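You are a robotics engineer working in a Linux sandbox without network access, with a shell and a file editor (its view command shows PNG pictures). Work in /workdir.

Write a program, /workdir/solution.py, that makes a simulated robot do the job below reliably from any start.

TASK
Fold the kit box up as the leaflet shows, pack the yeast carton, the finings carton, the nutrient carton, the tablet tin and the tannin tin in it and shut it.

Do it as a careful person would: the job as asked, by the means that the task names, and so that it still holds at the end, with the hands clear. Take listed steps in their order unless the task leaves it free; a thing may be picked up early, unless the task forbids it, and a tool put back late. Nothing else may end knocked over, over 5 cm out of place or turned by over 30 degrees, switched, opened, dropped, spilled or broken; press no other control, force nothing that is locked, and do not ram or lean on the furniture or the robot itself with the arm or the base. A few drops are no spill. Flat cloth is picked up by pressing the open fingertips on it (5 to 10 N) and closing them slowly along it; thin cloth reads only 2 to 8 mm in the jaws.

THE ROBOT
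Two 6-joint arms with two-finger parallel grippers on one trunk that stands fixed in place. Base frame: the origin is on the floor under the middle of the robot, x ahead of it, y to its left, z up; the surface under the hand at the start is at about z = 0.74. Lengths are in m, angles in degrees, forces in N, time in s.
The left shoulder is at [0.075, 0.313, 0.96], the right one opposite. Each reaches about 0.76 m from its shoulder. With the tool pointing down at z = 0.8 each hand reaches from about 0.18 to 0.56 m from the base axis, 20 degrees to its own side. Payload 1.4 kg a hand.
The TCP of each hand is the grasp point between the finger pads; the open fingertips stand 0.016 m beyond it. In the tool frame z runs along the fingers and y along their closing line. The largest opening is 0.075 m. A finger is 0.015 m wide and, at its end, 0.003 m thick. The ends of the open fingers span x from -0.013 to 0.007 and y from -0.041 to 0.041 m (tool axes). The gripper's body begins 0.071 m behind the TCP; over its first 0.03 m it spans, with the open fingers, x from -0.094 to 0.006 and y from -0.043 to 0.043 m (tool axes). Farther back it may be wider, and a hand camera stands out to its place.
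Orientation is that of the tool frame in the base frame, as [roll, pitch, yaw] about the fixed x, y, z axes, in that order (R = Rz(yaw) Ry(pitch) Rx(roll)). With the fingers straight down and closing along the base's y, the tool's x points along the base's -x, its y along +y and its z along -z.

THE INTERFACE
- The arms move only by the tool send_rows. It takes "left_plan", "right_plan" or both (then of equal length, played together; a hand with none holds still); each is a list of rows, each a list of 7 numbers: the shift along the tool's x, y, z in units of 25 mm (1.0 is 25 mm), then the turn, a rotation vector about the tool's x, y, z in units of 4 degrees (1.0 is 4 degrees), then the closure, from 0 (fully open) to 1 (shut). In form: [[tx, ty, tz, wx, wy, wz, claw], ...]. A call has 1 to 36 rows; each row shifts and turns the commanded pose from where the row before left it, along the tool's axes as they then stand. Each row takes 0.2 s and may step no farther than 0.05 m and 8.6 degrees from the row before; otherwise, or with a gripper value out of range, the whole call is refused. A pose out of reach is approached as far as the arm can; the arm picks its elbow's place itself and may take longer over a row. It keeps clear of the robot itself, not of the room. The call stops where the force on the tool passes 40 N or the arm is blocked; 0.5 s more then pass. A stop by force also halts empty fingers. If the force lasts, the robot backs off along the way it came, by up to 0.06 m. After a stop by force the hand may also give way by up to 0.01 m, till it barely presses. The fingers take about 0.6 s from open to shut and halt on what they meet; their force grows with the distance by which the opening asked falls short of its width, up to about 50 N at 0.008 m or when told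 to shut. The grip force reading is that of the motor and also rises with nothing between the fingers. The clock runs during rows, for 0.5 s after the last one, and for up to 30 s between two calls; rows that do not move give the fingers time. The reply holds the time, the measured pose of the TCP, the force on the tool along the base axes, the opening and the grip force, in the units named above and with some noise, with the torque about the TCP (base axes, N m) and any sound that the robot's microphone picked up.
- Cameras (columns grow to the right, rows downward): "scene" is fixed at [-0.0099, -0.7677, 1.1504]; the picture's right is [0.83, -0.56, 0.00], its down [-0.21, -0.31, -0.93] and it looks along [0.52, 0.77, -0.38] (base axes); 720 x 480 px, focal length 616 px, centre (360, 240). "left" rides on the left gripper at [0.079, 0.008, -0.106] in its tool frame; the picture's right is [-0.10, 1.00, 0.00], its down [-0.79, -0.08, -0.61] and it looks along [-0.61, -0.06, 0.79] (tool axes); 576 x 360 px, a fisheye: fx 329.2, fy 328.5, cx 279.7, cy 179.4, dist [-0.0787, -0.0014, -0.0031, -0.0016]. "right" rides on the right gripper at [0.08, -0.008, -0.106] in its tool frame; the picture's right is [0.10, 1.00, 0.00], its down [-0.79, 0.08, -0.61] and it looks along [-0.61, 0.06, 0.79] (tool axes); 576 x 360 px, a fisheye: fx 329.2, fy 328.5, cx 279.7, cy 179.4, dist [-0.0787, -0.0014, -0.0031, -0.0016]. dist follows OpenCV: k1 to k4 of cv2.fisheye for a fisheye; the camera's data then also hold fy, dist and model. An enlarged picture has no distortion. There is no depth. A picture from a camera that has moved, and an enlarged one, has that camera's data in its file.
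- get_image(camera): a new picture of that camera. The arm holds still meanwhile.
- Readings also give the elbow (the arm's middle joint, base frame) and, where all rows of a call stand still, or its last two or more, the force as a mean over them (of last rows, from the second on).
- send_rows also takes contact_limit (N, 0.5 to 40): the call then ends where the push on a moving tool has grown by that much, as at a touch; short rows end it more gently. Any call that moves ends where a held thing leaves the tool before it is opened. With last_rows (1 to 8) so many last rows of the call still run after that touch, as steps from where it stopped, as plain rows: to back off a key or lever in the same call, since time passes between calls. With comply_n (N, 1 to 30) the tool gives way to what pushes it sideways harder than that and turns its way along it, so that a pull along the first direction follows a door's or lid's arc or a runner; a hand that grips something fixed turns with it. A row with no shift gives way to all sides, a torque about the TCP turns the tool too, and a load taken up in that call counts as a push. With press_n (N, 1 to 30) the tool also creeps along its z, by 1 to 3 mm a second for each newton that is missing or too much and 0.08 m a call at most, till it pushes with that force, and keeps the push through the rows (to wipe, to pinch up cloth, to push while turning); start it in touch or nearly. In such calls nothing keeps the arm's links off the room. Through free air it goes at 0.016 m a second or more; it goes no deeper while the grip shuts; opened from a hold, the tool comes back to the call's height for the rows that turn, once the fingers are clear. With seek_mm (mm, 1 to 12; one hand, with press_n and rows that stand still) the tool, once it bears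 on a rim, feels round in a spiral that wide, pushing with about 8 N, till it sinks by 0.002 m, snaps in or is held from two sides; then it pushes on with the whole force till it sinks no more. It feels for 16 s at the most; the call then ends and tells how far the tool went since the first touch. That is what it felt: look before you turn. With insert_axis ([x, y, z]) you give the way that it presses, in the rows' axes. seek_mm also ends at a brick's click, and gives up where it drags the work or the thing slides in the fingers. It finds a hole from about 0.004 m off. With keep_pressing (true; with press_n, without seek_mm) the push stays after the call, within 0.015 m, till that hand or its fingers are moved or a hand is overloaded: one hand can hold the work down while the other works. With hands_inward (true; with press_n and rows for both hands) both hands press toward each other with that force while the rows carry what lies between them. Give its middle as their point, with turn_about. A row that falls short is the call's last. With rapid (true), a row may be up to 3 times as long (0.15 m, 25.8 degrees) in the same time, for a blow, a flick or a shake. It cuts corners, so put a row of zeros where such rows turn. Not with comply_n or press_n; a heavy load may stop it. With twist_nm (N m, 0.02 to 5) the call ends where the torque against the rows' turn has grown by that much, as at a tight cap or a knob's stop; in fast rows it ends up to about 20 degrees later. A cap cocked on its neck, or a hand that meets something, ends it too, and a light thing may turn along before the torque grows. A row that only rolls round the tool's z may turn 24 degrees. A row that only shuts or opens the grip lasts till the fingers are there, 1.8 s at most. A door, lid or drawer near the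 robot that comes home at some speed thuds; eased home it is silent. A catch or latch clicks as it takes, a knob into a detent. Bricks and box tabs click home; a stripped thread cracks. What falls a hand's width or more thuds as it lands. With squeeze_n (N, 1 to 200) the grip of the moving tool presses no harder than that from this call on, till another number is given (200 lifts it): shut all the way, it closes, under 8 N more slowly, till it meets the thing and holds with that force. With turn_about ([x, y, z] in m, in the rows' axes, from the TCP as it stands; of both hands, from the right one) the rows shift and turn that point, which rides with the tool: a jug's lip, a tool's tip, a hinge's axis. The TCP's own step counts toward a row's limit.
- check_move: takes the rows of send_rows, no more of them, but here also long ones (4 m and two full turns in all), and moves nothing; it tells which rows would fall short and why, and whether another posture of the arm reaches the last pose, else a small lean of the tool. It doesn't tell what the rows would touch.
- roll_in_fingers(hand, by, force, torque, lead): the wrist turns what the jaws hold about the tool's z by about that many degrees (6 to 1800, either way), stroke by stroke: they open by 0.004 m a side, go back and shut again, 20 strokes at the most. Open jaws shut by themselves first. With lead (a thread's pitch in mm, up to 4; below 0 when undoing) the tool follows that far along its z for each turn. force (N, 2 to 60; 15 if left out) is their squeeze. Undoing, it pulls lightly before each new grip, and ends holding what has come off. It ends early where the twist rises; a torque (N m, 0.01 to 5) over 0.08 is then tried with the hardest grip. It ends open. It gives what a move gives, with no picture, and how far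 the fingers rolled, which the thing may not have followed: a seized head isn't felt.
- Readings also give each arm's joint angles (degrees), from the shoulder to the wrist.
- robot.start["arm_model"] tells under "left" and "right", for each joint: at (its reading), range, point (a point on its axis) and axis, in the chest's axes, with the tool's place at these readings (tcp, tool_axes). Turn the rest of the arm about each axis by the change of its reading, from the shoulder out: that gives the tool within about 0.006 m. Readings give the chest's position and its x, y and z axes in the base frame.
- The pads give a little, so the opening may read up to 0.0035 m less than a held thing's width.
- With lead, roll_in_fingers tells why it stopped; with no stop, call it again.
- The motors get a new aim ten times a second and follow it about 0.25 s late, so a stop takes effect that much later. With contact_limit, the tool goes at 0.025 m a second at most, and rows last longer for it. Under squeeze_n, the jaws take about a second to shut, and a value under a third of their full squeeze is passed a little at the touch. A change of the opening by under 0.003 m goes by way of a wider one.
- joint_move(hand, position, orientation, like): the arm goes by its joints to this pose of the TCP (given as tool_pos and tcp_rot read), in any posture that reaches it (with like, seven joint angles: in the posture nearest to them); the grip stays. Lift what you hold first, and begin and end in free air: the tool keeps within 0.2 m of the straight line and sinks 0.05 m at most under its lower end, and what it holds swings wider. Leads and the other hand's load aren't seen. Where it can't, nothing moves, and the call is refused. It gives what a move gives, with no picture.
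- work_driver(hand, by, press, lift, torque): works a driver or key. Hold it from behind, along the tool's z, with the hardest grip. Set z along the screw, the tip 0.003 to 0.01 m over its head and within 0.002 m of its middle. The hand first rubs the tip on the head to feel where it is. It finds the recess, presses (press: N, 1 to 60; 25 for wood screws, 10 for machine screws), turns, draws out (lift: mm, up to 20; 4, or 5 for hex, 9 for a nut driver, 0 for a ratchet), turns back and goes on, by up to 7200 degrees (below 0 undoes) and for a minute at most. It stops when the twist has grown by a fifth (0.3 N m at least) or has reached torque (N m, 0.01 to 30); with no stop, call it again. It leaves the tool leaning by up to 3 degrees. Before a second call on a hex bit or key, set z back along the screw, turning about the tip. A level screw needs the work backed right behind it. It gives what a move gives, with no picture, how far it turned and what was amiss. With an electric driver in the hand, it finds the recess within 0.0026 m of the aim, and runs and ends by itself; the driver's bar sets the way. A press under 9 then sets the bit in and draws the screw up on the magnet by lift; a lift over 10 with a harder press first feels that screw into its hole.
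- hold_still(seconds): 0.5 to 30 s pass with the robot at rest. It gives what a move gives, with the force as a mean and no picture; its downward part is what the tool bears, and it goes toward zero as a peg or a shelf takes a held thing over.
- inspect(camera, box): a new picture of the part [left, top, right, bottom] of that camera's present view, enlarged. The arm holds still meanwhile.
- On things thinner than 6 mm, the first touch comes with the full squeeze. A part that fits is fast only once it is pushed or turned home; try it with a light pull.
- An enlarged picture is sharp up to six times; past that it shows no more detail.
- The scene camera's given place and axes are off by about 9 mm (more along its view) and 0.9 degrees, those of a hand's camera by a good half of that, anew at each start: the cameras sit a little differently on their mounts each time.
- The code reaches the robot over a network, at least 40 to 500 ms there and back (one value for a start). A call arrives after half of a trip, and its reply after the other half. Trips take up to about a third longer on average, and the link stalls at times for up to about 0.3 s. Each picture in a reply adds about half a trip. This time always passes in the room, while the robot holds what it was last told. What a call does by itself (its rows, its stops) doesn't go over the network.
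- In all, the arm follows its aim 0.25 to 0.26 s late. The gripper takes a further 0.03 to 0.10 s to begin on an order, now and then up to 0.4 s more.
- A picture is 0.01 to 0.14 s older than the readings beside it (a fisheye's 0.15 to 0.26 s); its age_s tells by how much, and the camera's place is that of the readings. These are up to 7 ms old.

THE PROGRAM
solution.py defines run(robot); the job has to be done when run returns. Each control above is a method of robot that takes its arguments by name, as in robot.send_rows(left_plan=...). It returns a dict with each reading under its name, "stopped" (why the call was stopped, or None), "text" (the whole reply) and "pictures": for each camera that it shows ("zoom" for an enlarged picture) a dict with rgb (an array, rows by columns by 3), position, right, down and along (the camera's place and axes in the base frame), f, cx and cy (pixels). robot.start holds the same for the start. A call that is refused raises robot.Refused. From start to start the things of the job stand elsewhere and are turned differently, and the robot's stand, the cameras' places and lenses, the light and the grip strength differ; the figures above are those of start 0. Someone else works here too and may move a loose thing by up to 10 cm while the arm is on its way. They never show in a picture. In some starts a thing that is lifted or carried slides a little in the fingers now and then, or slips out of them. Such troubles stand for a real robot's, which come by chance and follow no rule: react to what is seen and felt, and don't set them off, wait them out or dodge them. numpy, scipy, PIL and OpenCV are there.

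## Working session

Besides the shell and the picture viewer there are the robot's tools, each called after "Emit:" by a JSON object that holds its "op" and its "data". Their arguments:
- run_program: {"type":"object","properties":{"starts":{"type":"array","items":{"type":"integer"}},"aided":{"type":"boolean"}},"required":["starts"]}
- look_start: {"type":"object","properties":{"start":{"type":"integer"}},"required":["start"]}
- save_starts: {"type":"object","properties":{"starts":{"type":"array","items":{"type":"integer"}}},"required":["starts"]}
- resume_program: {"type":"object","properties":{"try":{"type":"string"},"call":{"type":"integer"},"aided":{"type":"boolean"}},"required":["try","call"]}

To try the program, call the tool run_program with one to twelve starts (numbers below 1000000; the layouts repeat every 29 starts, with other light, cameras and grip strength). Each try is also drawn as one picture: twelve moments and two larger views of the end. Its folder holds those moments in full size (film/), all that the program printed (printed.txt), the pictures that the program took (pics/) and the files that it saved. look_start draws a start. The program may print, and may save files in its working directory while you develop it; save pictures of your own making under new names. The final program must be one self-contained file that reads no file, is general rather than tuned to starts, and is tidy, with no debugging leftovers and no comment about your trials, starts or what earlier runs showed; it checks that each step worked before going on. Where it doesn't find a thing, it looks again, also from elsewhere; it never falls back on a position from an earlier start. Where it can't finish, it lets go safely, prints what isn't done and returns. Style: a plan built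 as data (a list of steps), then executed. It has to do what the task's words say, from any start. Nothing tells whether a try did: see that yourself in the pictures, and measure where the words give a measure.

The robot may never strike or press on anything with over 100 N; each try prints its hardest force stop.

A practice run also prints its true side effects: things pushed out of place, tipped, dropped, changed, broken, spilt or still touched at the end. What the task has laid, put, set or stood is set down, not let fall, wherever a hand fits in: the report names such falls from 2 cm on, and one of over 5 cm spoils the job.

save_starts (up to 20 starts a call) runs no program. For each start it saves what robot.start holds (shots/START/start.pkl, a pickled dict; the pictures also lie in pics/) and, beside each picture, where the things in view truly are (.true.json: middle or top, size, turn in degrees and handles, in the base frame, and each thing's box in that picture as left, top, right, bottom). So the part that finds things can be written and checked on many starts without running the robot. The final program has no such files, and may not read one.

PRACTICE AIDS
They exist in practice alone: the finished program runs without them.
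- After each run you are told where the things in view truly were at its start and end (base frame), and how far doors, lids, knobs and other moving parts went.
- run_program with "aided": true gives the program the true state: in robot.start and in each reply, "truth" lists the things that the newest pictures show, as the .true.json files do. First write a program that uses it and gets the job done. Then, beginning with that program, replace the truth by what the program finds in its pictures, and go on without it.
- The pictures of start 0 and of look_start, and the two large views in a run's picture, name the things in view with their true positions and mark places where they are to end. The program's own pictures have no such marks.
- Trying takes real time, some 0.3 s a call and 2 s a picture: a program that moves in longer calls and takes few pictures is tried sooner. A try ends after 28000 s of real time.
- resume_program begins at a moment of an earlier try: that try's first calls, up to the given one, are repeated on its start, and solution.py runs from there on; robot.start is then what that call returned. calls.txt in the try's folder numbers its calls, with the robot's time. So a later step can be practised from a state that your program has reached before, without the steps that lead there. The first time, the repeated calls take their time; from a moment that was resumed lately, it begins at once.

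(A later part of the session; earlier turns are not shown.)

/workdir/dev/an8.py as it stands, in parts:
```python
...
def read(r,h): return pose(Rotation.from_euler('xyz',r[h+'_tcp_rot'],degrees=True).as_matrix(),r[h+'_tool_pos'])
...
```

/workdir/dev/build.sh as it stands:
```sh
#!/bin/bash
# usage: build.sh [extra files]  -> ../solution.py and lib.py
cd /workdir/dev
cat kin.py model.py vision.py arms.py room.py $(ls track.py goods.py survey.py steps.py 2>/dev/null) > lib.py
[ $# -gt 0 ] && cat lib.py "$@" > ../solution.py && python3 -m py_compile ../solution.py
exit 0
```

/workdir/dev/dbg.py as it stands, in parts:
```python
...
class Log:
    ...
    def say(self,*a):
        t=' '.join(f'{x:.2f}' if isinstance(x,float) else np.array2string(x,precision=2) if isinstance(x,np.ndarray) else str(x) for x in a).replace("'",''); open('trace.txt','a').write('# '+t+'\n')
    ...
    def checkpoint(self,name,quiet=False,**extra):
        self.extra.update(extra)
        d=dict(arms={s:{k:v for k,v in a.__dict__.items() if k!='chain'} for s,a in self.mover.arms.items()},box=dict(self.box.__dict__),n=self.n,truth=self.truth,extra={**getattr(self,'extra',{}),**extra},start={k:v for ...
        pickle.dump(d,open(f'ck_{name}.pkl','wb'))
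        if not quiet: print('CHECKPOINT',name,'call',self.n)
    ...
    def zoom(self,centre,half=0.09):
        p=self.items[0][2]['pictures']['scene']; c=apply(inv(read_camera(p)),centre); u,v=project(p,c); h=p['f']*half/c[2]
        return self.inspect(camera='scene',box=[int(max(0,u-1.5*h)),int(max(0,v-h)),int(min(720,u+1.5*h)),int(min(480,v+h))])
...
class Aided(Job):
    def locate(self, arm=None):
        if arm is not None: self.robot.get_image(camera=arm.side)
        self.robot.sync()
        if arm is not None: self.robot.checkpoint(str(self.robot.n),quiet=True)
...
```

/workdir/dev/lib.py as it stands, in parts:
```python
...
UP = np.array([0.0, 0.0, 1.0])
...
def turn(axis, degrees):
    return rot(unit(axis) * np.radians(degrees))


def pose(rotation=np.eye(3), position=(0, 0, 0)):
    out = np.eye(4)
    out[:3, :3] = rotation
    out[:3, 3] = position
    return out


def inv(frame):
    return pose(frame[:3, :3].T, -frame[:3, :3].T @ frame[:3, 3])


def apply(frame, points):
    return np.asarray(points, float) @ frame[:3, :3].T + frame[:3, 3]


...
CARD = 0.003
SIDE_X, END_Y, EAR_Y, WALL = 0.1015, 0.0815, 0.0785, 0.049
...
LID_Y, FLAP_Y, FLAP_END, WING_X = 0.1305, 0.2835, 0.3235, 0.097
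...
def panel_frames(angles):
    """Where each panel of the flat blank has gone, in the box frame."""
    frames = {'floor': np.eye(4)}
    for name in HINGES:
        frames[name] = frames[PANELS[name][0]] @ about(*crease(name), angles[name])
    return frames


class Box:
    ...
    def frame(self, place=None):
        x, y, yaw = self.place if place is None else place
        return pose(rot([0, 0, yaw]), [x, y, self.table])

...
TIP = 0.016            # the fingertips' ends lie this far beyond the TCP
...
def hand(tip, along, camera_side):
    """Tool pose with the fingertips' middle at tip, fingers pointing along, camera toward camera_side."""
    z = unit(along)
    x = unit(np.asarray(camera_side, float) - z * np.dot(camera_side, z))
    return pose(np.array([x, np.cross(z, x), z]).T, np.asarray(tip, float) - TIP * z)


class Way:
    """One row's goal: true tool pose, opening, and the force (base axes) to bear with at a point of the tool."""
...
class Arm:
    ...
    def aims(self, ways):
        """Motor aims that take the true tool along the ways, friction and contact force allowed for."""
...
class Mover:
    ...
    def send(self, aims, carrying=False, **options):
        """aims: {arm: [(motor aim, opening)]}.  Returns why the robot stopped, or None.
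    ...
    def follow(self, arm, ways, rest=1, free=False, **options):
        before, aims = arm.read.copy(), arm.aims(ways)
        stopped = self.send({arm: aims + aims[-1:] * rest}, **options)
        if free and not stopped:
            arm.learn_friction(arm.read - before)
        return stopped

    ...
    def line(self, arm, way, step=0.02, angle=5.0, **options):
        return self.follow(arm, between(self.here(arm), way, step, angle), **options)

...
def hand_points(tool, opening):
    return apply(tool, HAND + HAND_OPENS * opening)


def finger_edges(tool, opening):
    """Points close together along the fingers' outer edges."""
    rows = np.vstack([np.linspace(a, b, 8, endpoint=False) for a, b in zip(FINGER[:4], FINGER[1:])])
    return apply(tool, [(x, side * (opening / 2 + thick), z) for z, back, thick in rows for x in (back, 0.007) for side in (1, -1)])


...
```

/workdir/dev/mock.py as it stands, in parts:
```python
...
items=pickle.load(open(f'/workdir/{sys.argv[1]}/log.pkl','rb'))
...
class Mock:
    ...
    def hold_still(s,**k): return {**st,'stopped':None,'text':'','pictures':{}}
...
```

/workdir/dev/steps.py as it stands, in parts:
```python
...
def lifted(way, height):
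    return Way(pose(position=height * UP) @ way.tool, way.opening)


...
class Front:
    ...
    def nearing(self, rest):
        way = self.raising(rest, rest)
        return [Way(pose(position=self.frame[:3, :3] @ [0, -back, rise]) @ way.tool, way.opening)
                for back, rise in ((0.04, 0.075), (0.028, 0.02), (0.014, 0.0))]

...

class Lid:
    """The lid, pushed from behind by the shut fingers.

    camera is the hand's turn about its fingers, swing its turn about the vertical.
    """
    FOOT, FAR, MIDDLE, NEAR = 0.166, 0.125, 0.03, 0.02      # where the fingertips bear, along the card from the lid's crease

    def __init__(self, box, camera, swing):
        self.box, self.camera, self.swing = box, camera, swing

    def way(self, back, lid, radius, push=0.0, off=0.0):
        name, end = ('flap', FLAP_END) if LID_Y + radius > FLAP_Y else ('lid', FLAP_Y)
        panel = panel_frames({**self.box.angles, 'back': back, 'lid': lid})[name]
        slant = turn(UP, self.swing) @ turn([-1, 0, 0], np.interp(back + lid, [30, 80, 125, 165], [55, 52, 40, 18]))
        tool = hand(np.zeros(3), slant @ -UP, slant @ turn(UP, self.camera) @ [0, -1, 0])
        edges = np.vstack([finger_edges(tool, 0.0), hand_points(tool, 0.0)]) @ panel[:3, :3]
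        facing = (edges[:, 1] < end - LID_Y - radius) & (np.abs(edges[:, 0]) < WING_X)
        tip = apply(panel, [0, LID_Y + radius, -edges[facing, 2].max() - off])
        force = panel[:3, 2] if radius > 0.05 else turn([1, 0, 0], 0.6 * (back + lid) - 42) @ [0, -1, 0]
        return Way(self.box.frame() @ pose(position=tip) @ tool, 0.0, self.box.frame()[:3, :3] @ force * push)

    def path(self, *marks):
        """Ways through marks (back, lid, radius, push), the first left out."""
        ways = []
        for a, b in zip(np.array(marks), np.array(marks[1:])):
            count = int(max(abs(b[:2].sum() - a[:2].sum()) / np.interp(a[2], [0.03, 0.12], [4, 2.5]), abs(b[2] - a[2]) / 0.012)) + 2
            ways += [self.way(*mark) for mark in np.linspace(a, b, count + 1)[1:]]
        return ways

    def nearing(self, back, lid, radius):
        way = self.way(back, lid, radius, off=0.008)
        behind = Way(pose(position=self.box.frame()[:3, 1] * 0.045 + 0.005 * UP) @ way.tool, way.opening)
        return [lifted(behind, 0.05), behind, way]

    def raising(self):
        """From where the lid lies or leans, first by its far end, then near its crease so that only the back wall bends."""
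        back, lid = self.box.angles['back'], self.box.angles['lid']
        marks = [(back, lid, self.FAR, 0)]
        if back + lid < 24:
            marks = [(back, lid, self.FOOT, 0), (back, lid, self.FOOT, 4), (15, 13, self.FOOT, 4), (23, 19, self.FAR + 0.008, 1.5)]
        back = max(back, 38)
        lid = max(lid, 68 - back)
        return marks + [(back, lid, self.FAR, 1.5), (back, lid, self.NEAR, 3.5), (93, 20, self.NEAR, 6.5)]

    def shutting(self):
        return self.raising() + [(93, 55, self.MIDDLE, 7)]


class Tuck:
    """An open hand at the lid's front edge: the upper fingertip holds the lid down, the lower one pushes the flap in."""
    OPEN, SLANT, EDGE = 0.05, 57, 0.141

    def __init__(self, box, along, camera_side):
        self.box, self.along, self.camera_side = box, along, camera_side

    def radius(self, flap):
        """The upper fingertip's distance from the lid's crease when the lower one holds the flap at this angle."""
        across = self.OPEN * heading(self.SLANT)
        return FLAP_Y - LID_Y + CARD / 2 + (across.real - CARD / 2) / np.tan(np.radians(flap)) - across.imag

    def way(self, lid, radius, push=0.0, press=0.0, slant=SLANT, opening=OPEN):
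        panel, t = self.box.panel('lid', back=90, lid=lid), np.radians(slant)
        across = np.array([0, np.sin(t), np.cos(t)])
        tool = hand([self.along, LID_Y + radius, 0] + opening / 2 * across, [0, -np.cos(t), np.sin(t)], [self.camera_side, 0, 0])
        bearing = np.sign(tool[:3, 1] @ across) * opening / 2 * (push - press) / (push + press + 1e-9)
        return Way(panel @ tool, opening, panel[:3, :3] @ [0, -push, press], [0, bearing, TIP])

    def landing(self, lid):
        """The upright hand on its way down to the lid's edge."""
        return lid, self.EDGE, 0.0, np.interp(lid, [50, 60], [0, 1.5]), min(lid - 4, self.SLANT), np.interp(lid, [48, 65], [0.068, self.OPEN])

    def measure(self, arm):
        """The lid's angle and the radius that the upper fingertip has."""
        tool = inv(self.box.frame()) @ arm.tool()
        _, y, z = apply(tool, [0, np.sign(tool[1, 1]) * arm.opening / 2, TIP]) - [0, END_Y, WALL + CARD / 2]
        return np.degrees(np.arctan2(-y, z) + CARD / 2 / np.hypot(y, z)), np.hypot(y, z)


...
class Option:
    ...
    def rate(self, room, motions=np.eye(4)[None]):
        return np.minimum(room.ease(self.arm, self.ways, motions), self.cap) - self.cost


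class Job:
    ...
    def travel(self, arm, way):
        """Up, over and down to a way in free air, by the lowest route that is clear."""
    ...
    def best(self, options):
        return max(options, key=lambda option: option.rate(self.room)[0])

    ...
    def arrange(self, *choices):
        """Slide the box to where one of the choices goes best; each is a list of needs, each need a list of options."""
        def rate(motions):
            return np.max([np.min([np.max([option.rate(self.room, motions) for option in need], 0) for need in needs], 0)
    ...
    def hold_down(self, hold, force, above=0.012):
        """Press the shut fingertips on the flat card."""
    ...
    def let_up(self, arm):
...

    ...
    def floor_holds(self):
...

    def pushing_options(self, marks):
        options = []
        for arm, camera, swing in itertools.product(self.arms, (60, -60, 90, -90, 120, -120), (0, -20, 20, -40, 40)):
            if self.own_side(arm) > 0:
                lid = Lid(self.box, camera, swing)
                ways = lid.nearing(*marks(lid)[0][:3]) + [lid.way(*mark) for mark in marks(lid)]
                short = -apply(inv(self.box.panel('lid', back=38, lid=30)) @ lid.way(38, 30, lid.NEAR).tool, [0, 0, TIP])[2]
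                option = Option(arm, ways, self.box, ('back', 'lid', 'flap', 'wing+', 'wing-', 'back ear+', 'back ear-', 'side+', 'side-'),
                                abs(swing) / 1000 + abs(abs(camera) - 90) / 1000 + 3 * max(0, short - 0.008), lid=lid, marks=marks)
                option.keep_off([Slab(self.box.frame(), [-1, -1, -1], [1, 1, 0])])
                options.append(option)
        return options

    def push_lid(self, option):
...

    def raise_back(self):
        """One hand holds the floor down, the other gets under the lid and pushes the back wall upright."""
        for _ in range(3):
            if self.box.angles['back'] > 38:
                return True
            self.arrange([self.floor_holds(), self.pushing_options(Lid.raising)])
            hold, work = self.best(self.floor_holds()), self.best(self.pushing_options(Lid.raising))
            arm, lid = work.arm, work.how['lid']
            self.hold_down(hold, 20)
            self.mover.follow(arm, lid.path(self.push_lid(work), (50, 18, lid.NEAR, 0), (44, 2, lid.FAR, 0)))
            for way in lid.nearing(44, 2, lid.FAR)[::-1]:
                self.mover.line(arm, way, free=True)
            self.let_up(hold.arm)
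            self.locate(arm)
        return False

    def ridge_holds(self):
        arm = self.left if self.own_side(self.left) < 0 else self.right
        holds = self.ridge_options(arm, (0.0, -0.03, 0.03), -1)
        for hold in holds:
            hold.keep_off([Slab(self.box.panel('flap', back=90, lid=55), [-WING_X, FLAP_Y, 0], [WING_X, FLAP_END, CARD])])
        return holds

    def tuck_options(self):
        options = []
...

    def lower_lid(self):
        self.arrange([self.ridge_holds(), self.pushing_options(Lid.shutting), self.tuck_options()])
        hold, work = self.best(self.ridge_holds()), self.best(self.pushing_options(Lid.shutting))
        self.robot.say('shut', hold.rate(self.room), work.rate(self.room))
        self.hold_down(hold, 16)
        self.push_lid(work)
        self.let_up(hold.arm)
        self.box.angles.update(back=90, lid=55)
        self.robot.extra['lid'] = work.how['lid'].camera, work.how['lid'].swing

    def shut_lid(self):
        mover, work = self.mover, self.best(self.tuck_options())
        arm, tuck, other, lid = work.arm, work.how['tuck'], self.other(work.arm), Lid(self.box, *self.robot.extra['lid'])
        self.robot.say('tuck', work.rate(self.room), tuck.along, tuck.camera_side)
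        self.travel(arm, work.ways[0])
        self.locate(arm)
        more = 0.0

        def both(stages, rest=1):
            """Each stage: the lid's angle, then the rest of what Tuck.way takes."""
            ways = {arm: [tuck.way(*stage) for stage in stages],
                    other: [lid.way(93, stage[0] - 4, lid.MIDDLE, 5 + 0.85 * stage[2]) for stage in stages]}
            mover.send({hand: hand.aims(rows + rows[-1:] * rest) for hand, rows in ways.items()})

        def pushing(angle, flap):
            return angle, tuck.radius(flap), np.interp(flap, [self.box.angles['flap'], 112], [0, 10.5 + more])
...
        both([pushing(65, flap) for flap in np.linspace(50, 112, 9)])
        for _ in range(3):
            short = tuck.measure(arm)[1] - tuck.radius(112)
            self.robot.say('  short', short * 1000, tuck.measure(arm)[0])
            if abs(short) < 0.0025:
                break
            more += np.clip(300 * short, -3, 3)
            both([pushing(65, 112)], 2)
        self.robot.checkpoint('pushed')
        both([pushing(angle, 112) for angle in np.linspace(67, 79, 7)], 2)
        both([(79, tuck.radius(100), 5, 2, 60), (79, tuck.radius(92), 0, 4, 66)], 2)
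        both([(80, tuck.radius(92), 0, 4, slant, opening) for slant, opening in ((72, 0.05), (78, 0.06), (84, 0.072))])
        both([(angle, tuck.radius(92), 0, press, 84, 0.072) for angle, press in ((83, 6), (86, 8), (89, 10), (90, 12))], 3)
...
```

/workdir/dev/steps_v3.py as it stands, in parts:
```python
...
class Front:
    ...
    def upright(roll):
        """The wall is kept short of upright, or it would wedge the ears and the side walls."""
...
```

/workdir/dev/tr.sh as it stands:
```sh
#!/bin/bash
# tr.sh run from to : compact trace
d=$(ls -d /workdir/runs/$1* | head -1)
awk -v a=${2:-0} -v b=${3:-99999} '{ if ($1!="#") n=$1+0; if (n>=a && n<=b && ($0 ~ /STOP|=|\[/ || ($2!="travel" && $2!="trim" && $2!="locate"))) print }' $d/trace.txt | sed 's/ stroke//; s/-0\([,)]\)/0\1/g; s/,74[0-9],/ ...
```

```bash
cd /workdir/dev; grep -E "be[+-]=|wing[+-]=1[3-9]|wing[+-]=(9|10)|flap=" ../runs/066_start12/trace.txt | awk '$1<632' | sed 's/ m([^)]*)//' | cut -c1-130 | tail -32; ./tr.sh 066 632 662 200
```

```text
463 travel R(117,350,185) z(0,0) F(2,-2,-2) o0.0 g0 box=363,-158,741,-172,0 side+=89 fe+=90 be+=69 front=90 top=80 inner=99 side-=
471 turn_ear R(-43,86,8) z(4,0) F(-3,1,0) o0.0 g0 be-=111
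472 turn_ear R(-70,48,24) z(1,-1) F(10,2,4) o0.0 g0 box=369,-158,741,-169,0 be-=172
473 turn_ear R(-63,108,64) z(4,0) F(-0,-0,-2) o0.0 g0 side-=90 be-=96
483 turn_ear R(63,77,17) z(-3,-20) F(-1,2,0) o0.0 g0 be+=104
484 turn_ear R(88,38,15) z(-1,-20) F(-8,5,2) o0.0 g0 box=366,-159,741,-170,0 be+=172
485 turn_ear R(58,102,75) z(-4,-19) F(-0,0,-0) o0.0 g0 be+=95
523 squeeze R(94,224,27) z(43,0) F(-2,1,17) o10.9 g14 wing+=104
524 squeeze R(79,223,21) z(42,0) F(-1,2,15) o2.5 g28 box=358,-158,742,-171,0 wing+=133
525 stroke R(94,222,28) z(-1,-1) F(6,1,29) o2.7 g27 box=351,-156,742,-171,0 wing+=90
535 squeeze R(68,223,12) z(34,0) F(-0,1,20) o27.0 g0 wing+=135
536 squeeze R(68,222,9) z(25,-0) F(0,1,21) o21.9 g0 wing+=150
537 squeeze R(68,222,6) z(15,0) F(-1,2,21) o20.0 g0 wing+=162
538 overfold R(95,219,63) z(0,-0) F(-2,1,-0) o74.5 g0 wing+=91
559 squeeze R(-118,219,0) z(3,-0) F(-4,-1,15) o40.6 g10 wing-=9
570 stroke R(-107,222,18) z(-49,-0) F(4,-2,17) o26.4 g11 wing-=90
572 squeeze R(-95,221,12) z(-51,2) F(-1,-0,10) o3.4 g2 wing-=138 STOP row 4 (right hand): the held thing left
573 squeeze L(-14,-3,70) z(2,30) F(-0,1,0) o0.0 g41 R(-88,220,5) m(-1,-0,-1) z(-50,1) F(-3,1,8) o3.4 g3 wing-=141
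587 squeeze R(-77,217,2) z(-11,-3) F(2,-1,24) o23.6 g2 wing-=145
600 stroke R(28,294,17) z(-1,49) F(-3,3,10) o33.0 g0 box=350,-158,742,-173,0 flap=3
611 stroke R(29,297,20) z(-0,48) F(-2,2,14) o35.0 g13 flap=55
612 stroke R(29,303,15) z(-0,26) F(0,1,3) o34.1 g5 flap=33
613 stroke R(29,314,52) z(-0,0) F(2,-2,1) o58.8 g0 box=351,-153,741,-173,0 flap=26
620 squeeze R(32,303,4) z(-0,-3) F(-1,2,9) o33.8 g10 box=351,-155,742,-173,0 flap=28
621 stroke R(32,293,19) z(1,49) F(-0,-3,14) o28.3 g11 flap=85
622 close_on R(35,294,21) z(0,41) F(1,-0,1) o27.0 g3 box=352,-150,742,-172,0 flap=80 STOP row 4 (right hand): the held thing left
624 squeeze R(33,288,23) z(1,46) F(1,-3,16) o16.6 g10 box=352,-160,742,-172,0 flap=98
625 close_on R(33,288,25) z(-0,39) F(-1,-0,1) o17.3 g3 box=355,-158,741,-172,0 flap=92 STOP row 4 (right hand): the held thing lef
626 close_on L(-9,-3,70) z(-0,30) F(0,0,-0) o0.0 g41 R(30,291,22) m(-7,9,14) z(-2,29) F(1,-1,12) o16.8 g6 box=359,-161,742,-173,0 
627 squeeze R(33,285,8) z(-1,28) F(-0,1,10) o5.3 g1 box=363,-162,742,-174,0 flap=112 STOP row 6 (right hand): the held thing left
629 stroke R(32,284,4) z(-1,-6) F(2,-0,7) o4.0 g1 flap=82
630 stroke R(28,296,53) z(-2,-0) F(-2,1,-0) o28.4 g0 box=363,-159,742,-174,0 flap=62
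636 take_wall R(102,-2,25) m(0,-2,1) z(-2,0) F(0,1,1) o30.4 g0
638 squeeze R(101,2,24) m(1,2,0) z(-1,0) F(0,0,1) o2.3 g59 box=361,-159,-174,0
639 slide R(102,3,26) m(-1,-1,-1) z(-1,0) F(1,2,0) o2.5 g20 box=405,-96,166,1
640 leave_wal R(100,0,24) m(-3,-4,0) z(-2,-1) F(0,0,1) o29.5 g0 box=405,-96,166,0
641 leave_wal R(102,1,75) m(-1,-3,1) z(-1,0) F(0,0,-1) o29.5 g0
646 hold_down L(7,21,2) m(7,1,-3) z(1,30) F(2,-2,21) o0.0 g41
# push [0.07] 0.00 90 0
649 push_lid R(0,345,12) m(0,0,0) z(0,-55) F(1,-1,1) o0.0 g0
650 push_lid R(-1,301,4) m(-1,0,-3) z(0,-55) F(-1,1,-1) o0.0 g0
651 push_lid R(-3,289,15) m(-3,-4,4) z(-1,-57) F(-1,4,-3) o0.0 g0 flap=65
652 push_lid R(-1,261,105) m(-1,-6,6) z(0,-57) F(-2,4,-1) o0.0 g0 back=17 lid=13
653 push_lid R(0,236,115) m(-1,6,11) z(-1,-55) F(-1,8,4) o0.0 g0 back=3 flap=96 lid=39
654 push_lid R(-2,169,159) m(-2,-1,14) z(-1,-55) F(-3,4,1) o0.0 g0 back=6 flap=79 lid=66
655 push_lid R(-3,92,153) m(-3,-39,105) z(1,-78) F(1,-1,22) o0.0 g0 flap=82 lid=102 back=0
656 push_lid R(-5,35,128) m(-5,-39,59) z(1,-57) F(0,-4,10) o0.0 g0 be+=156 lid=120
657 raise_bac R(-3,210,125) m(-3,1,5) z(-1,-55) F(1,0,2) o0.0 g0 be+=95 flap=112 lid=46
658 raise_bac R(-2,216,121) m(-2,1,6) z(-1,-55) F(0,0,3) o0.0 g0 lid=42
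659 raise_bac R(3,259,119) m(3,-1,-1) z(0,-54) F(1,-1,0) o0.0 g0 flap=66
660 raise_bac R(1,260,171) m(1,0,1) z(0,-54) F(1,-1,-2) o0.0 g0
661 let_up L(4,3,68) m(-1,1,-1) z(2,32) F(0,0,-1) o0.0 g42 side-=89
# arrange [0.08] [0.08] [0. 0. 0.] 0.00
```

View /workdir/runs/066_start12/film.png

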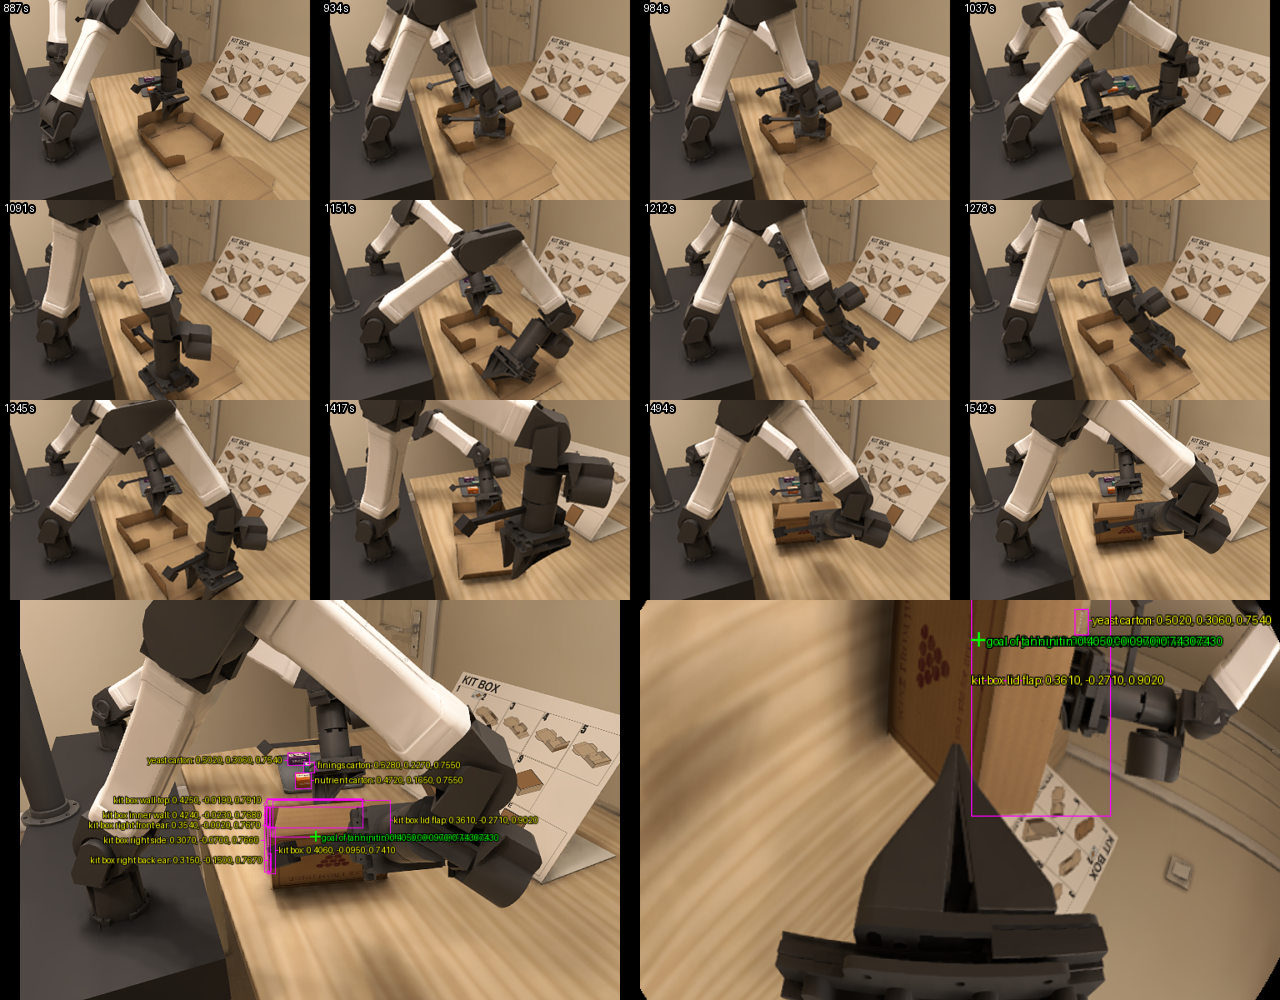

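```bash
cd /workdir/dev; python3 - <<'EOF'
s=open('steps.py').read()
a=s.index('    def raising(self):\n        """From where'); b=s.index('    def shutting(')
s=s[:a]+'''    def prising(self):
        """The flat lid is lifted by a push at its flap's foot, far enough to leave a gap under it."""
        back, lid = self.box.angles['back'], self.box.angles['lid']
        return [(back, lid, self.FOOT, 0), (back, lid, self.FOOT, 3.5), (17, 13, self.FOOT, 3.5), (31, 22, self.FOOT, 2.5)]

    def raising(self):
        """The lid is pushed up first by its far end, then near its crease so that only the back wall bends."""
        back, lid = self.box.angles['back'], self.box.angles['lid']
        first = (back, lid, np.interp(back + lid, [8, 25], [0.139, self.FAR]), 0)
        back = max(back, 40)
        lid = max(lid, 70 - back)
        return [first, (back, lid, self.FAR, 1.5), (back + 4, lid - 2, self.NEAR, 3.5), (93, 20, self.NEAR, 6.5)]

'''+s[b:]
a=s.index('    def raise_back('); b=s.index('    def ridge_holds(')
s=s[:a]+'''    def raise_back(self):
        """One hand holds the floor down, the other gets under the lid and pushes the back wall upright."""
        angles, hold = self.box.angles, None
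        for _ in range(5):
            if angles['back'] > 38:
                break
            flat = angles['back'] + angles['lid'] < 8
            marks = Lid.prising if flat else Lid.raising
            if hold is None:
                self.arrange([self.floor_holds(), self.pushing_options(marks)])
                hold = self.best(self.floor_holds())
                self.hold_down(hold, 20)
            work = self.best(self.pushing_options(marks))
            arm, lid = work.arm, work.how['lid']
            back = [(18, 12, lid.FOOT, 0)] if flat else [(55, 18, lid.NEAR, 0), (46, 6, lid.FAR, 0)]
            self.mover.follow(arm, lid.path(self.push_lid(work), *back))
            for way in lid.nearing(*back[-1][:3])[::-1]:
                self.mover.line(arm, way, free=True)
            self.locate(arm)
        if hold:
            self.let_up(hold.arm)
        return angles['back'] > 38

'''+s[b:]
open('steps.py','w').write(s)
EOF
sed -i "s/^FROM,UNTIL,LEAST=.*/FROM,UNTIL,LEAST='raised','shut',76/" exp23.py; ./ck.sh runs/066_start12 flaps; ./build.sh dbg.py state.py exp23.py; python3 mock.py runs/066_start12 631 2>&1 | tail -8
```

```text
resume at call 631
raise_back () False 710
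CHECKPOINT raised call 710
lower_lid () None 741
CHECKPOINT lowered call 741
CHECKPOINT pushed call 749
shut_lid () None 759
CHECKPOINT shut call 759
mock calls 111
```

Emit:
{"op": "resume_program", "data": {"try": "066_start12", "call": 631, "aided": true}}

```text
start 12: the program ran to its end; ended at 1631 s after 98 calls; force stops 1, the hardest at 40 N; side effects: kit tray was pushed out of place; kit box lid is still touched; picture: runs/067_start12/film.png
truly, at the start (base frame, m): kit box middle [0.392, -0.08, 0.741], turned 173.0 degrees; yeast carton middle [0.502, 0.306, 0.754], turned -12.0 degrees; kit box inside top [0.392, -0.082, 0.743], turned 173.0 degrees; finings carton middle [0.528, 0.227, 0.755], turned -12.0 degrees; nutrient carton middle [0.472, 0.165, 0.755], turned -12.0 degrees; tablet tin middle [0.594, 0.287, 0.755], turned -12.0 degrees; tannin tin middle [0.564, 0.146, 0.755], turned -12.0 degrees; kit box right side middle [0.267, -0.064, 0.741], turned to 0.0 degrees (shut 90.0, open 0.0); kit box right front ear middle [0.281, 0.042, 0.741], turned to -0.0 degrees (shut 90.0, open 0.0); kit box right back ear middle [0.254, -0.169, 0.741], turned to 0.0 degrees (shut 90.0, open 0.0); kit box front wall middle [0.406, 0.025, 0.741], turned to -0.0 degrees (shut 90.0, open 0.0); kit box wall top middle [0.409, 0.053, 0.741], turned to -0.0 degrees (shut 90.0, open 0.0); kit box inner wall middle [0.413, 0.08, 0.741], turned to -0.0 degrees (shut 90.0, open 0.0); kit box back wall middle [0.379, -0.186, 0.741], turned to -0.0 degrees (shut 90.0, open 0.0); kit box right lid wing middle [0.251, -0.274, 0.741], turned to 0.0 degrees (shut 90.0, open 0.0); kit box left side middle [0.518, -0.096, 0.741], turned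 to 0.0 degrees (shut 90.0, open 0.0)
truly, at the end (base frame, m): kit box middle [0.383, 0.1, 0.741], turned 178.0 degrees; yeast carton middle [0.521, 0.364, 0.754], turned -16.0 degrees; kit box inside top [0.382, 0.099, 0.743], turned 178.0 degrees; finings carton middle [0.542, 0.283, 0.755], turned -16.0 degrees; nutrient carton middle [0.482, 0.225, 0.755], turned -16.0 degrees; tannin tin middle [0.572, 0.2, 0.755], turned -16.0 degrees; kit box lid middle [0.378, -0.009, 0.862], turned to 21.4 degrees (shut 90.0, open 0.0); kit box lid flap middle [0.379, 0.001, 0.949], turned to 62.5 degrees (shut 90.0, open 0.0); kit box wall top middle [0.385, 0.179, 0.79], turned to 93.1 degrees (shut 90.0, open 0.0); kit box left lid wing middle [0.478, 0.005, 0.867], turned to 82.9 degrees (shut 90.0, open 0.0); kit box right lid wing middle [0.282, 0.013, 0.867], turned to 90.5 degrees (shut 90.0, open 0.0); kit box inner wall middle [0.385, 0.175, 0.766], turned to 86.1 degrees (shut 90.0, open 0.0); kit box front wall middle [0.386, 0.182, 0.766], turned to 89.4 degrees (shut 90.0, open 0.0); kit box back wall middle [0.379, 0.008, 0.764], turned to 63.7 degrees (shut 90.0, open 0.0); kit box right front ear middle [0.313, 0.181, 0.766], turned to 89.6 degrees (shut 90.0, open 0.0); kit box right side middle [0.281, 0.104, 0.766], turned to 89.6 degrees (shut 90.0, open 0.0)
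truly, parts that move: kit box right side turns from 90 (shut) to 0 (open) degrees: 0 at the start, 0 to 89.6 on the way, 89.6 at the end; kit box right front ear turns from 90 (shut) to 0 (open) degrees: -0 at the start, -0 to 90.5 on the way, 89.6 at the end; kit box right back ear turns from 90 (shut) to 0 (open) degrees: 0 at the start, 0 to 172 on the way, 94.9 at the end; kit box front wall turns from 90 (shut) to 0 (open) degrees: -0 at the start, -0 to 90.5 on the way, 89.4 at the end; kit box wall top turns from 90 (shut) to 0 (open) degrees: -0 at the start, -0 to 93.2 on the way, 93.1 at the end; kit box inner wall turns from 90 (shut) to 0 (open) degrees: -0 at the start, -0 to 98.7 on the way, 86.1 at the end; kit box back wall turns from 90 (shut) to 0 (open) degrees: -0 at the start, -0.1 to 91.3 on the way, 63.7 at the end; kit box right lid wing turns from 90 (shut) to 0 (open) degrees: 0 at the start, 0 to 161.9 on the way, 90.5 at the end
raise_back () True 682
CHECKPOINT raised call 682
lower_lid () None 709
CHECKPOINT lowered call 709
CHECKPOINT pushed call 719
shut_lid () None 729
CHECKPOINT shut call 729
```

```bash
cd /workdir/dev; ./tr.sh 067 646 730 215 | grep -v "^# {"
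```

```text
648 push_lid R(1,345,13) m(1,0,0) z(0,-55) F(1,-1,1) o0.1 g0
649 push_lid R(1,300,5) m(1,0,-3) z(0,-55) F(-1,2,-2) o0.1 g0
650 push_lid R(0,290,18) m(0,-4,6) z(0,-56) F(-1,4,-2) o0.1 g0 flap=69
651 push_lid R(0,259,108) m(0,-4,3) z(0,-57) F(-2,4,-2) o0.1 g0 back=16 lid=14
652 push_lid R(1,213,162) m(0,1,0) z(0,-54) F(0,3,1) o0.1 g0 back=33 flap=77
653 raise_bac R(2,266,103) m(2,3,-3) z(0,-54) F(2,-1,1) o0.1 g0 back=18 flap=75 lid=4
654 raise_bac R(0,275,104) m(0,3,-3) z(0,-54) F(2,-1,1) o0.1 g0 flap=67
655 raise_bac R(1,315,113) m(0,-2,2) z(0,-55) F(1,-1,0) o0.1 g0 back=7 flap=62
656 raise_bac R(-1,316,161) m(-2,0,0) z(-1,-54) F(-1,0,0) o0.1 g0
# push [0.08] 0.00 90 0
660 push_lid R(3,313,11) m(3,-1,-2) z(0,-55) F(2,-1,2) o0.1 g0
661 push_lid R(2,267,10) m(1,-2,2) z(0,-55) F(-1,2,0) o0.1 g0 lid=-1
662 push_lid R(-2,165,154) m(-2,0,5) z(-1,-53) F(-2,2,-1) o0.1 g0 back=54 lid=11
663 push_lid R(1,120,60) m(1,-7,6) z(0,-55) F(0,3,1) o0.1 g0 back=58 lid=4
664 push_lid R(1,76,71) m(1,2,2) z(-1,-44) F(1,7,2) o0.1 g0 be+=100 back=91 lid=14 be-=100
665 raise_bac R(2,195,131) m(2,-1,-2) z(0,-54) F(1,-2,0) o0.1 g0 be+=95 back=48 lid=1 be-=96
666 raise_bac R(3,201,126) m(3,-2,-2) z(0,-54) F(2,-1,0) o0.1 g0 back=46
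667 raise_bac R(4,247,132) m(4,-1,-1) z(0,-54) F(3,-1,0) o0.1 g0 back=38
668 raise_bac R(1,249,183) m(1,1,1) z(0,-54) F(-1,0,-2) o0.1 g0
# push [0.15] 0.00 90 0
672 push_lid R(1,276,98) m(1,0,0) z(0,-55) F(0,0,1) o0.1 g0
673 push_lid R(1,230,93) m(1,0,1) z(0,-55) F(-1,1,0) o0.1 g0
674 push_lid R(-2,164,155) m(-2,-1,6) z(-1,-54) F(-3,1,0) o0.1 g0 back=61
675 push_lid R(1,118,60) m(0,-9,7) z(0,-55) F(-1,1,1) o0.1 g0
676 push_lid R(0,74,73) m(0,0,3) z(0,-45) F(2,7,2) o0.1 g0 be+=103 back=91 lid=19 be-=103
677 raise_bac R(0,196,130) m(-1,0,-2) z(0,-54) F(2,-1,0) o0.1 g0 be+=95 back=45 lid=6 be-=96
678 raise_bac R(0,202,126) m(0,-1,-1) z(0,-54) F(2,-1,0) o0.1 g0 back=43
679 raise_bac R(1,247,133) m(1,0,1) z(0,-54) F(2,-1,0) o0.1 g0
680 raise_bac R(-1,248,183) m(-1,1,1) z(0,-53) F(0,0,-2) o0.1 g0
682 let_up L(4,3,69) m(-2,2,0) z(1,31) F(1,1,-2) o0.1 g41
# arrange [-0.24] [0.15] [-20.  60.   0.] 10.00
687 take_wall R(104,-3,26) m(2,-3,2) z(-2,0) F(-1,0,1) o30.1 g0
690 squeeze R(102,-1,24) m(1,-1,0) z(-1,0) F(1,2,0) o2.4 g15
691 slide R(101,0,26) m(1,-2,-1) z(-1,0) F(1,2,0) o2.4 g20 box=381,-39,176,0 back=41
692 leave_wal R(100,-2,25) m(1,-4,1) z(-1,-1) F(0,0,1) o29.5 g0
693 leave_wal R(99,-2,77) m(-1,-4,3) z(-1,-1) F(-1,1,-1) o29.5 g0
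# shut [0.15] [0.15]
700 hold_down L(18,-64,52) m(2,0,-1) z(0,55) F(-1,-1,18) o0.1 g41 top=90 inner=89
# push [0.15] 0.00 90 0
703 push_lid R(2,261,118) m(2,-1,1) z(0,-54) F(0,0,1) o0.0 g0 top=92 inner=88
704 push_lid R(2,215,112) m(2,-2,0) z(1,-55) F(-3,1,0) o0.0 g0
705 push_lid R(0,164,154) m(0,-1,4) z(0,-54) F(-3,2,-1) o0.0 g0
706 push_lid R(2,119,63) m(2,-8,9) z(1,-55) F(0,1,1) o0.0 g0 back=59
707 push_lid R(0,74,73) m(0,0,3) z(0,-44) F(1,7,1) o0.0 g0 be+=100 back=91 lid=20 be-=100
708 push_lid R(0,66,70) m(0,11,2) z(0,-26) F(2,10,8) o0.0 g0 be+=110 top=93 inner=86 lid=40 be-=110
709 let_up L(9,-22,114) m(-1,4,1) z(2,56) F(1,1,0) o0.1 g41 box=380,32,179,0 be+=95 back=61 lid=20 be-=96
# tuck [0.15] 0.00 1
710 travel L(8,-20,163) m(-2,4,1) z(2,56) F(1,0,-1) o0.1 g41 box=380,34,179,0
711 travel L(-3,31,163) m(1,-2,0) z(1,4) F(3,-1,-1) o68.2 g0 box=380,36,179,0
714 shut_lid L(4,-61,130) m(4,0,-4) z(1,4) F(-1,2,0) o63.0 g0 box=380,38,179,0 back=59
715 both L(29,-20,99) m(7,-4,-9) z(0,6) F(-2,1,0) o49.9 g0 R(-4,95,66) m(0,-9,1) z(4,-25) F(2,3,0) o0.0 g0 box=399,87,167,0 back=75 lid=23
716 both L(-9,69,93) m(-14,43,3) z(-3,17) F(2,-3,0) o50.0 g0 R(4,101,56) m(1,-14,-9) z(0,-25) F(1,3,0) o0.0 g0 box=386,99,178,0 back=69 flap=56
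#   short -31.44 46.33
717 both L(-10,68,93) m(-15,42,2) z(-3,16) F(2,-2,0) o49.5 g0 R(4,101,56) m(0,-14,-9) z(0,-25) F(1,3,1) o0.0 g0
#   short -30.85 47.32
718 both L(-9,59,91) m(-14,32,0) z(-3,14) F(2,0,0) o49.5 g0 R(4,101,56) m(0,-14,-9) z(0,-25) F(1,2,0) o0.0 g0
#   short -25.82 53.82
719 both L(-6,46,89) m(-10,19,-2) z(-3,11) F(2,0,0) o49.5 g0 R(4,102,55) m(1,-13,-9) z(0,-25) F(0,1,0) o0.0 g0
720 both L(9,26,58) m(4,6,-3) z(0,23) F(0,0,1) o49.5 g0 R(1,102,55) m(-2,-9,-3) z(-1,-20) F(2,2,0) o0.0 g0 back=72
721 both L(9,-4,57) m(4,-13,-11) z(1,10) F(2,-1,0) o49.5 g0 R(2,101,53) m(-1,-10,-5) z(-1,-19) F(1,1,0) o0.0 g0
722 both L(6,-10,66) m(1,-7,-7) z(0,-6) F(2,-2,0) o71.8 g0 R(2,102,53) m(-1,-9,-5) z(-1,-19) F(2,2,0) o0.0 g0
723 both L(14,-24,22) m(11,-21,-26) z(1,0) F(-1,1,0) o71.8 g0 R(-1,104,52) m(-2,-8,-1) z(-1,-19) F(0,0,1) o0.0 g0 box=384,99,178,0 back=70 lid=26
724 let_up R(-4,116,126) m(-3,-1,5) z(-2,-20) F(0,0,0) o0.0 g0 flap=62 lid=22
725 shut_lid L(12,-13,31) m(11,-10,-18) z(1,4) F(-1,1,-1) o71.8 g0 box=382,100,178,0
726 let_up L(12,-15,99) m(1,0,-1) z(1,3) F(0,0,-1) o71.8 g0 back=64
727 shut_lid hold_still
729 zoom inspect
```

View /workdir/runs/067_start12/film.png

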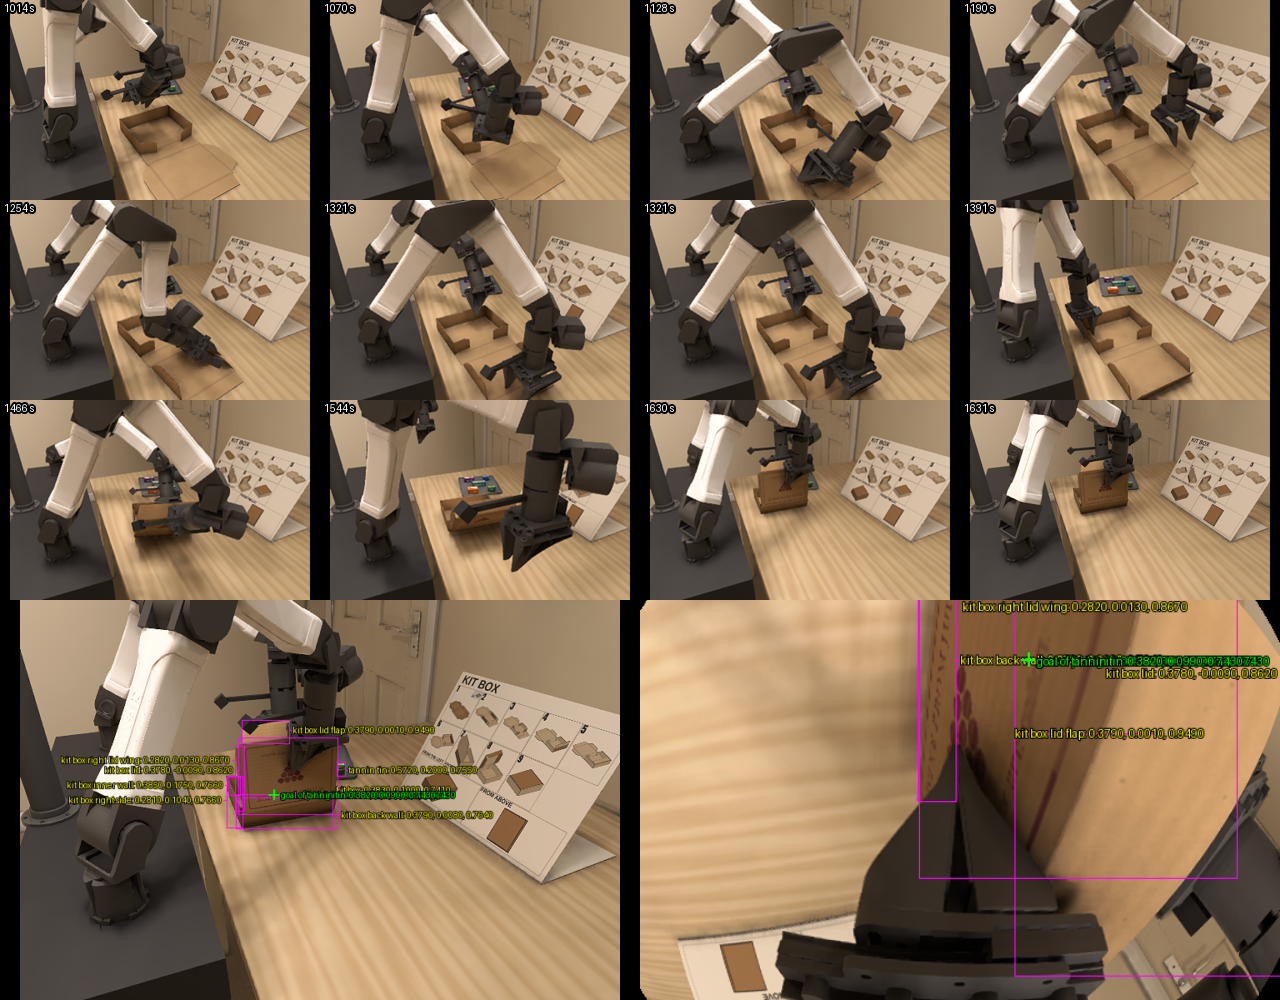

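```bash
cd /workdir/dev; python3 - <<'EOF'
s=open('steps.py').read()
a=s.index('class Lid:'); b=s.index('class Tuck:')
s=s[:a]+'''class Lid:
    """The lid, pushed from behind by the shut fingers.

    camera is the hand's turn about its fingers, swing its turn about the vertical.
    """
    FOOT, FAR, NEAR = 0.166, 0.125, 0.05      # where the fingertips bear, along the card from the lid's crease

    def __init__(self, box, camera, swing):
        self.box, self.camera, self.swing = box, camera, swing

    def way(self, back, lid, radius, push=0.0, against=0.0, off=0.0):
        """against is the other hand's push on the flap, which this one takes up."""
        name, end = ('flap', FLAP_END) if LID_Y + radius > FLAP_Y else ('lid', FLAP_Y)
        panel = panel_frames({**self.box.angles, 'back': back, 'lid': lid})[name]
        slant = turn(UP, self.swing) @ turn([-1, 0, 0], np.interp(back + lid, [60, 150], [55, 35]))
        tool = hand(np.zeros(3), slant @ -UP, slant @ turn(UP, self.camera) @ [0, -1, 0])
        edges = np.vstack([finger_edges(tool, 0.0), hand_points(tool, 0.0)]) @ panel[:3, :3]
        facing = (edges[:, 1] < end - LID_Y - radius) & (np.abs(edges[:, 0]) < WING_X)
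        tip = apply(panel, [0, LID_Y + radius, -edges[facing, 2].max() - off])
        force = panel[:3, :3] @ [0, 0.65 * against - 0.18 * push * (name == 'lid'), push + 0.5 * against]
        return Way(self.box.frame() @ pose(position=tip) @ tool, 0.0, self.box.frame()[:3, :3] @ force)

    def path(self, *marks):
        """Ways through marks (back, lid, radius, push), the first left out."""
        ways = []
        for a, b in zip(np.array(marks), np.array(marks[1:])):
            count = int(max(abs(b[:2].sum() - a[:2].sum()) / 3, abs(b[2] - a[2]) / 0.012)) + 2
            ways += [self.way(*mark) for mark in np.linspace(a, b, count + 1)[1:]]
        return ways

    def nearing(self, back, lid, radius):
        way = self.way(back, lid, radius, off=0.008)
        behind = Way(pose(position=self.box.frame()[:3, 1] * 0.045 + 0.005 * UP) @ way.tool, way.opening)
        return [lifted(behind, 0.05), behind, way]

    def prising(self):
        """The flat lid is lifted by a push at its flap's foot, far enough to leave a gap under it."""
        back, lid = self.box.angles['back'], self.box.angles['lid']
        return [(back, lid, self.FOOT, 0), (back, lid, self.FOOT, 3.5), (17, 13, self.FOOT, 3.5), (40, 16, self.FOOT, 2.5)]

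    def raising(self):
        back, lid = self.box.angles['back'], self.box.angles['lid']
        first = (back, lid, np.interp(back + lid, [8, 25], [0.139, self.FAR]), 0)
        return [first, (max(back + 8, 58), max(lid, 10), self.FAR, 1.5), (92, max(lid + 5, 16), self.NEAR, 4)]

    def shutting(self):
        return self.raising() + [(92, 38, self.NEAR, 6.5), (92, 58, self.NEAR, 6.5)]

    def measure(self, arm):
        """The angle at which the fingertips hold the lid on the upright back wall."""
        _, y, z = apply(inv(self.box.frame()) @ arm.tool(), [0, 0, TIP]) - [0, END_Y, WALL + CARD / 2]
        return np.degrees(np.arctan2(-y, z) + 0.0045 / np.hypot(y, z))


'''+s[b:]
s=s.replace("bearing = np.sign(tool[:3, 1] @ across) * opening / 2 * (push - press) / (push + press + 1e-9)\n        return Way(panel @ tool, opening, panel[:3, :3] @ [0, -push, press], [0, bearing, TIP])",
"bearing = np.sign(tool[:3, 1] @ across) * opening / 2 * np.interp(push, [0, 3], [-1, 1])\n        return Way(panel @ tool, opening, panel[:3, :3] @ [0, -push, press - 0.39 * push], [0, bearing, TIP])")
s=s.replace("""                short = -apply(inv(self.box.panel('lid', back=38, lid=30)) @ lid.way(38, 30, lid.NEAR).tool, [0, 0, TIP])[2]
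""","").replace(" + 3 * max(0, short - 0.008)","")
s=s.replace("if angles['back'] > 38:\n                break","if angles['back'] > 32:\n                break").replace("return angles['back'] > 38","return angles['back'] > 32")
s=s.replace("[(55, 18, lid.NEAR, 0), (46, 6, lid.FAR, 0)]","[(65, 10, 0.09, 0), (46, 3, lid.FAR, 0)]")
a=s.index('    def lower_lid(')
s=s[:a]+'''    def lower_lid(self):
        self.arrange([self.ridge_holds(), self.pushing_options(Lid.shutting), self.tuck_options()])
        hold, work = self.best(self.ridge_holds()), self.best(self.pushing_options(Lid.shutting))
        self.robot.say('shut', hold.rate(self.room), work.rate(self.room))
        self.hold_down(hold, 16)
        arm, lid = work.arm, work.how['lid']
        back, angle, radius, push = self.push_lid(work)
        for _ in range(4):
            short = angle - lid.measure(arm)
            self.robot.say('  short', short, push)
            if short < 3:
                break
            push += min(0.2 * short, 2.5)
            self.mover.follow(arm, [lid.way(back, angle, radius, push)], rest=2)
        self.mover.follow(arm, [lid.way(90, angle, radius, 5.5)], rest=2)
        self.robot.checkpoint('lowered0')
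        self.let_up(hold.arm)
        self.box.angles.update(back=90, lid=55)
        self.robot.extra['lid'] = lid.camera, lid.swing

    def shut_lid(self):
        mover, work = self.mover, self.best(self.tuck_options())
        arm, tuck, other, lid = work.arm, work.how['tuck'], self.other(work.arm), Lid(self.box, *self.robot.extra['lid'])
        self.robot.say('tuck', work.rate(self.room), tuck.along, tuck.camera_side)
        self.travel(arm, work.ways[0])
        self.locate(arm)
        more = 0.0

        def both(stages, rest=1):
            """Each stage: the lid's angle, then the rest of what Tuck.way takes."""
            ways = {arm: [tuck.way(*stage) for stage in stages],
                    other: [lid.way(90, max(58, stage[0] - 2), lid.NEAR, 5.5, stage[2]) for stage in stages]}
            mover.send({hand: hand.aims(rows + rows[-1:] * rest) for hand, rows in ways.items()})

        def pushing(angle, flap):
            return angle, tuck.radius(flap), np.interp(flap, [self.box.angles['flap'], 110], [0, 10.5 + more])
        mover.follow(arm, [tuck.way(*tuck.landing(angle)) for angle in np.linspace(42, 53, 5)])
        both([tuck.landing(angle) for angle in np.linspace(55, 65, 5)])
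        both([pushing(65, flap) for flap in np.linspace(50, 80, 5)])
        both([pushing(65, flap) for flap in np.linspace(86, 110, 5)])
        for _ in range(3):
            short = tuck.measure(arm)[1] - tuck.radius(110)
            self.robot.say('  short', short * 1000, tuck.measure(arm)[0])
            if abs(short) < 0.0025:
                break
            more += np.clip(300 * short, -3, 3)
            both([pushing(65, 110)], 2)
        self.robot.checkpoint('pushed')
        both([pushing(angle, 110) for angle in np.linspace(67, 73, 4)])
        both([pushing(angle, 110) for angle in np.linspace(75, 79, 3)], 2)
        both([(79, tuck.radius(100), 5, 3, 60), (79, tuck.radius(92), 0, 4, 66)], 2)
        both([(80, tuck.radius(92), 0, 4, slant, opening) for slant, opening in ((72, 0.05), (78, 0.06), (84, 0.072))])
        both([(angle, tuck.radius(92), 0, press, 84, 0.072) for angle, press in ((83, 6), (86, 8), (89, 10), (90, 12))], 3)
        self.let_up(other)
        mover.follow(arm, [tuck.way(90, tuck.radius(92), 0, 4, 84, 0.072)])
        self.let_up(arm)
        self.robot.hold_still(seconds=20)
        self.locate(arm)
        self.robot.zoom(self.box.frame()[:3, 3] + 0.03 * UP, 0.11)
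'''
open('steps.py','w').write(s)
EOF
sed -i "s/^FROM,UNTIL,LEAST=.*/FROM,UNTIL,LEAST='lowered','shut',76/" exp23.py; ./ck.sh runs/067_start12 raised; ./build.sh dbg.py state.py exp23.py; python3 mock.py runs/067_start12 682 2>&1 | tail -4
```

```text
resume at call 682
CHECKPOINT pushed call 722
shut_lid () None 733
CHECKPOINT shut call 733
mock calls 45
```

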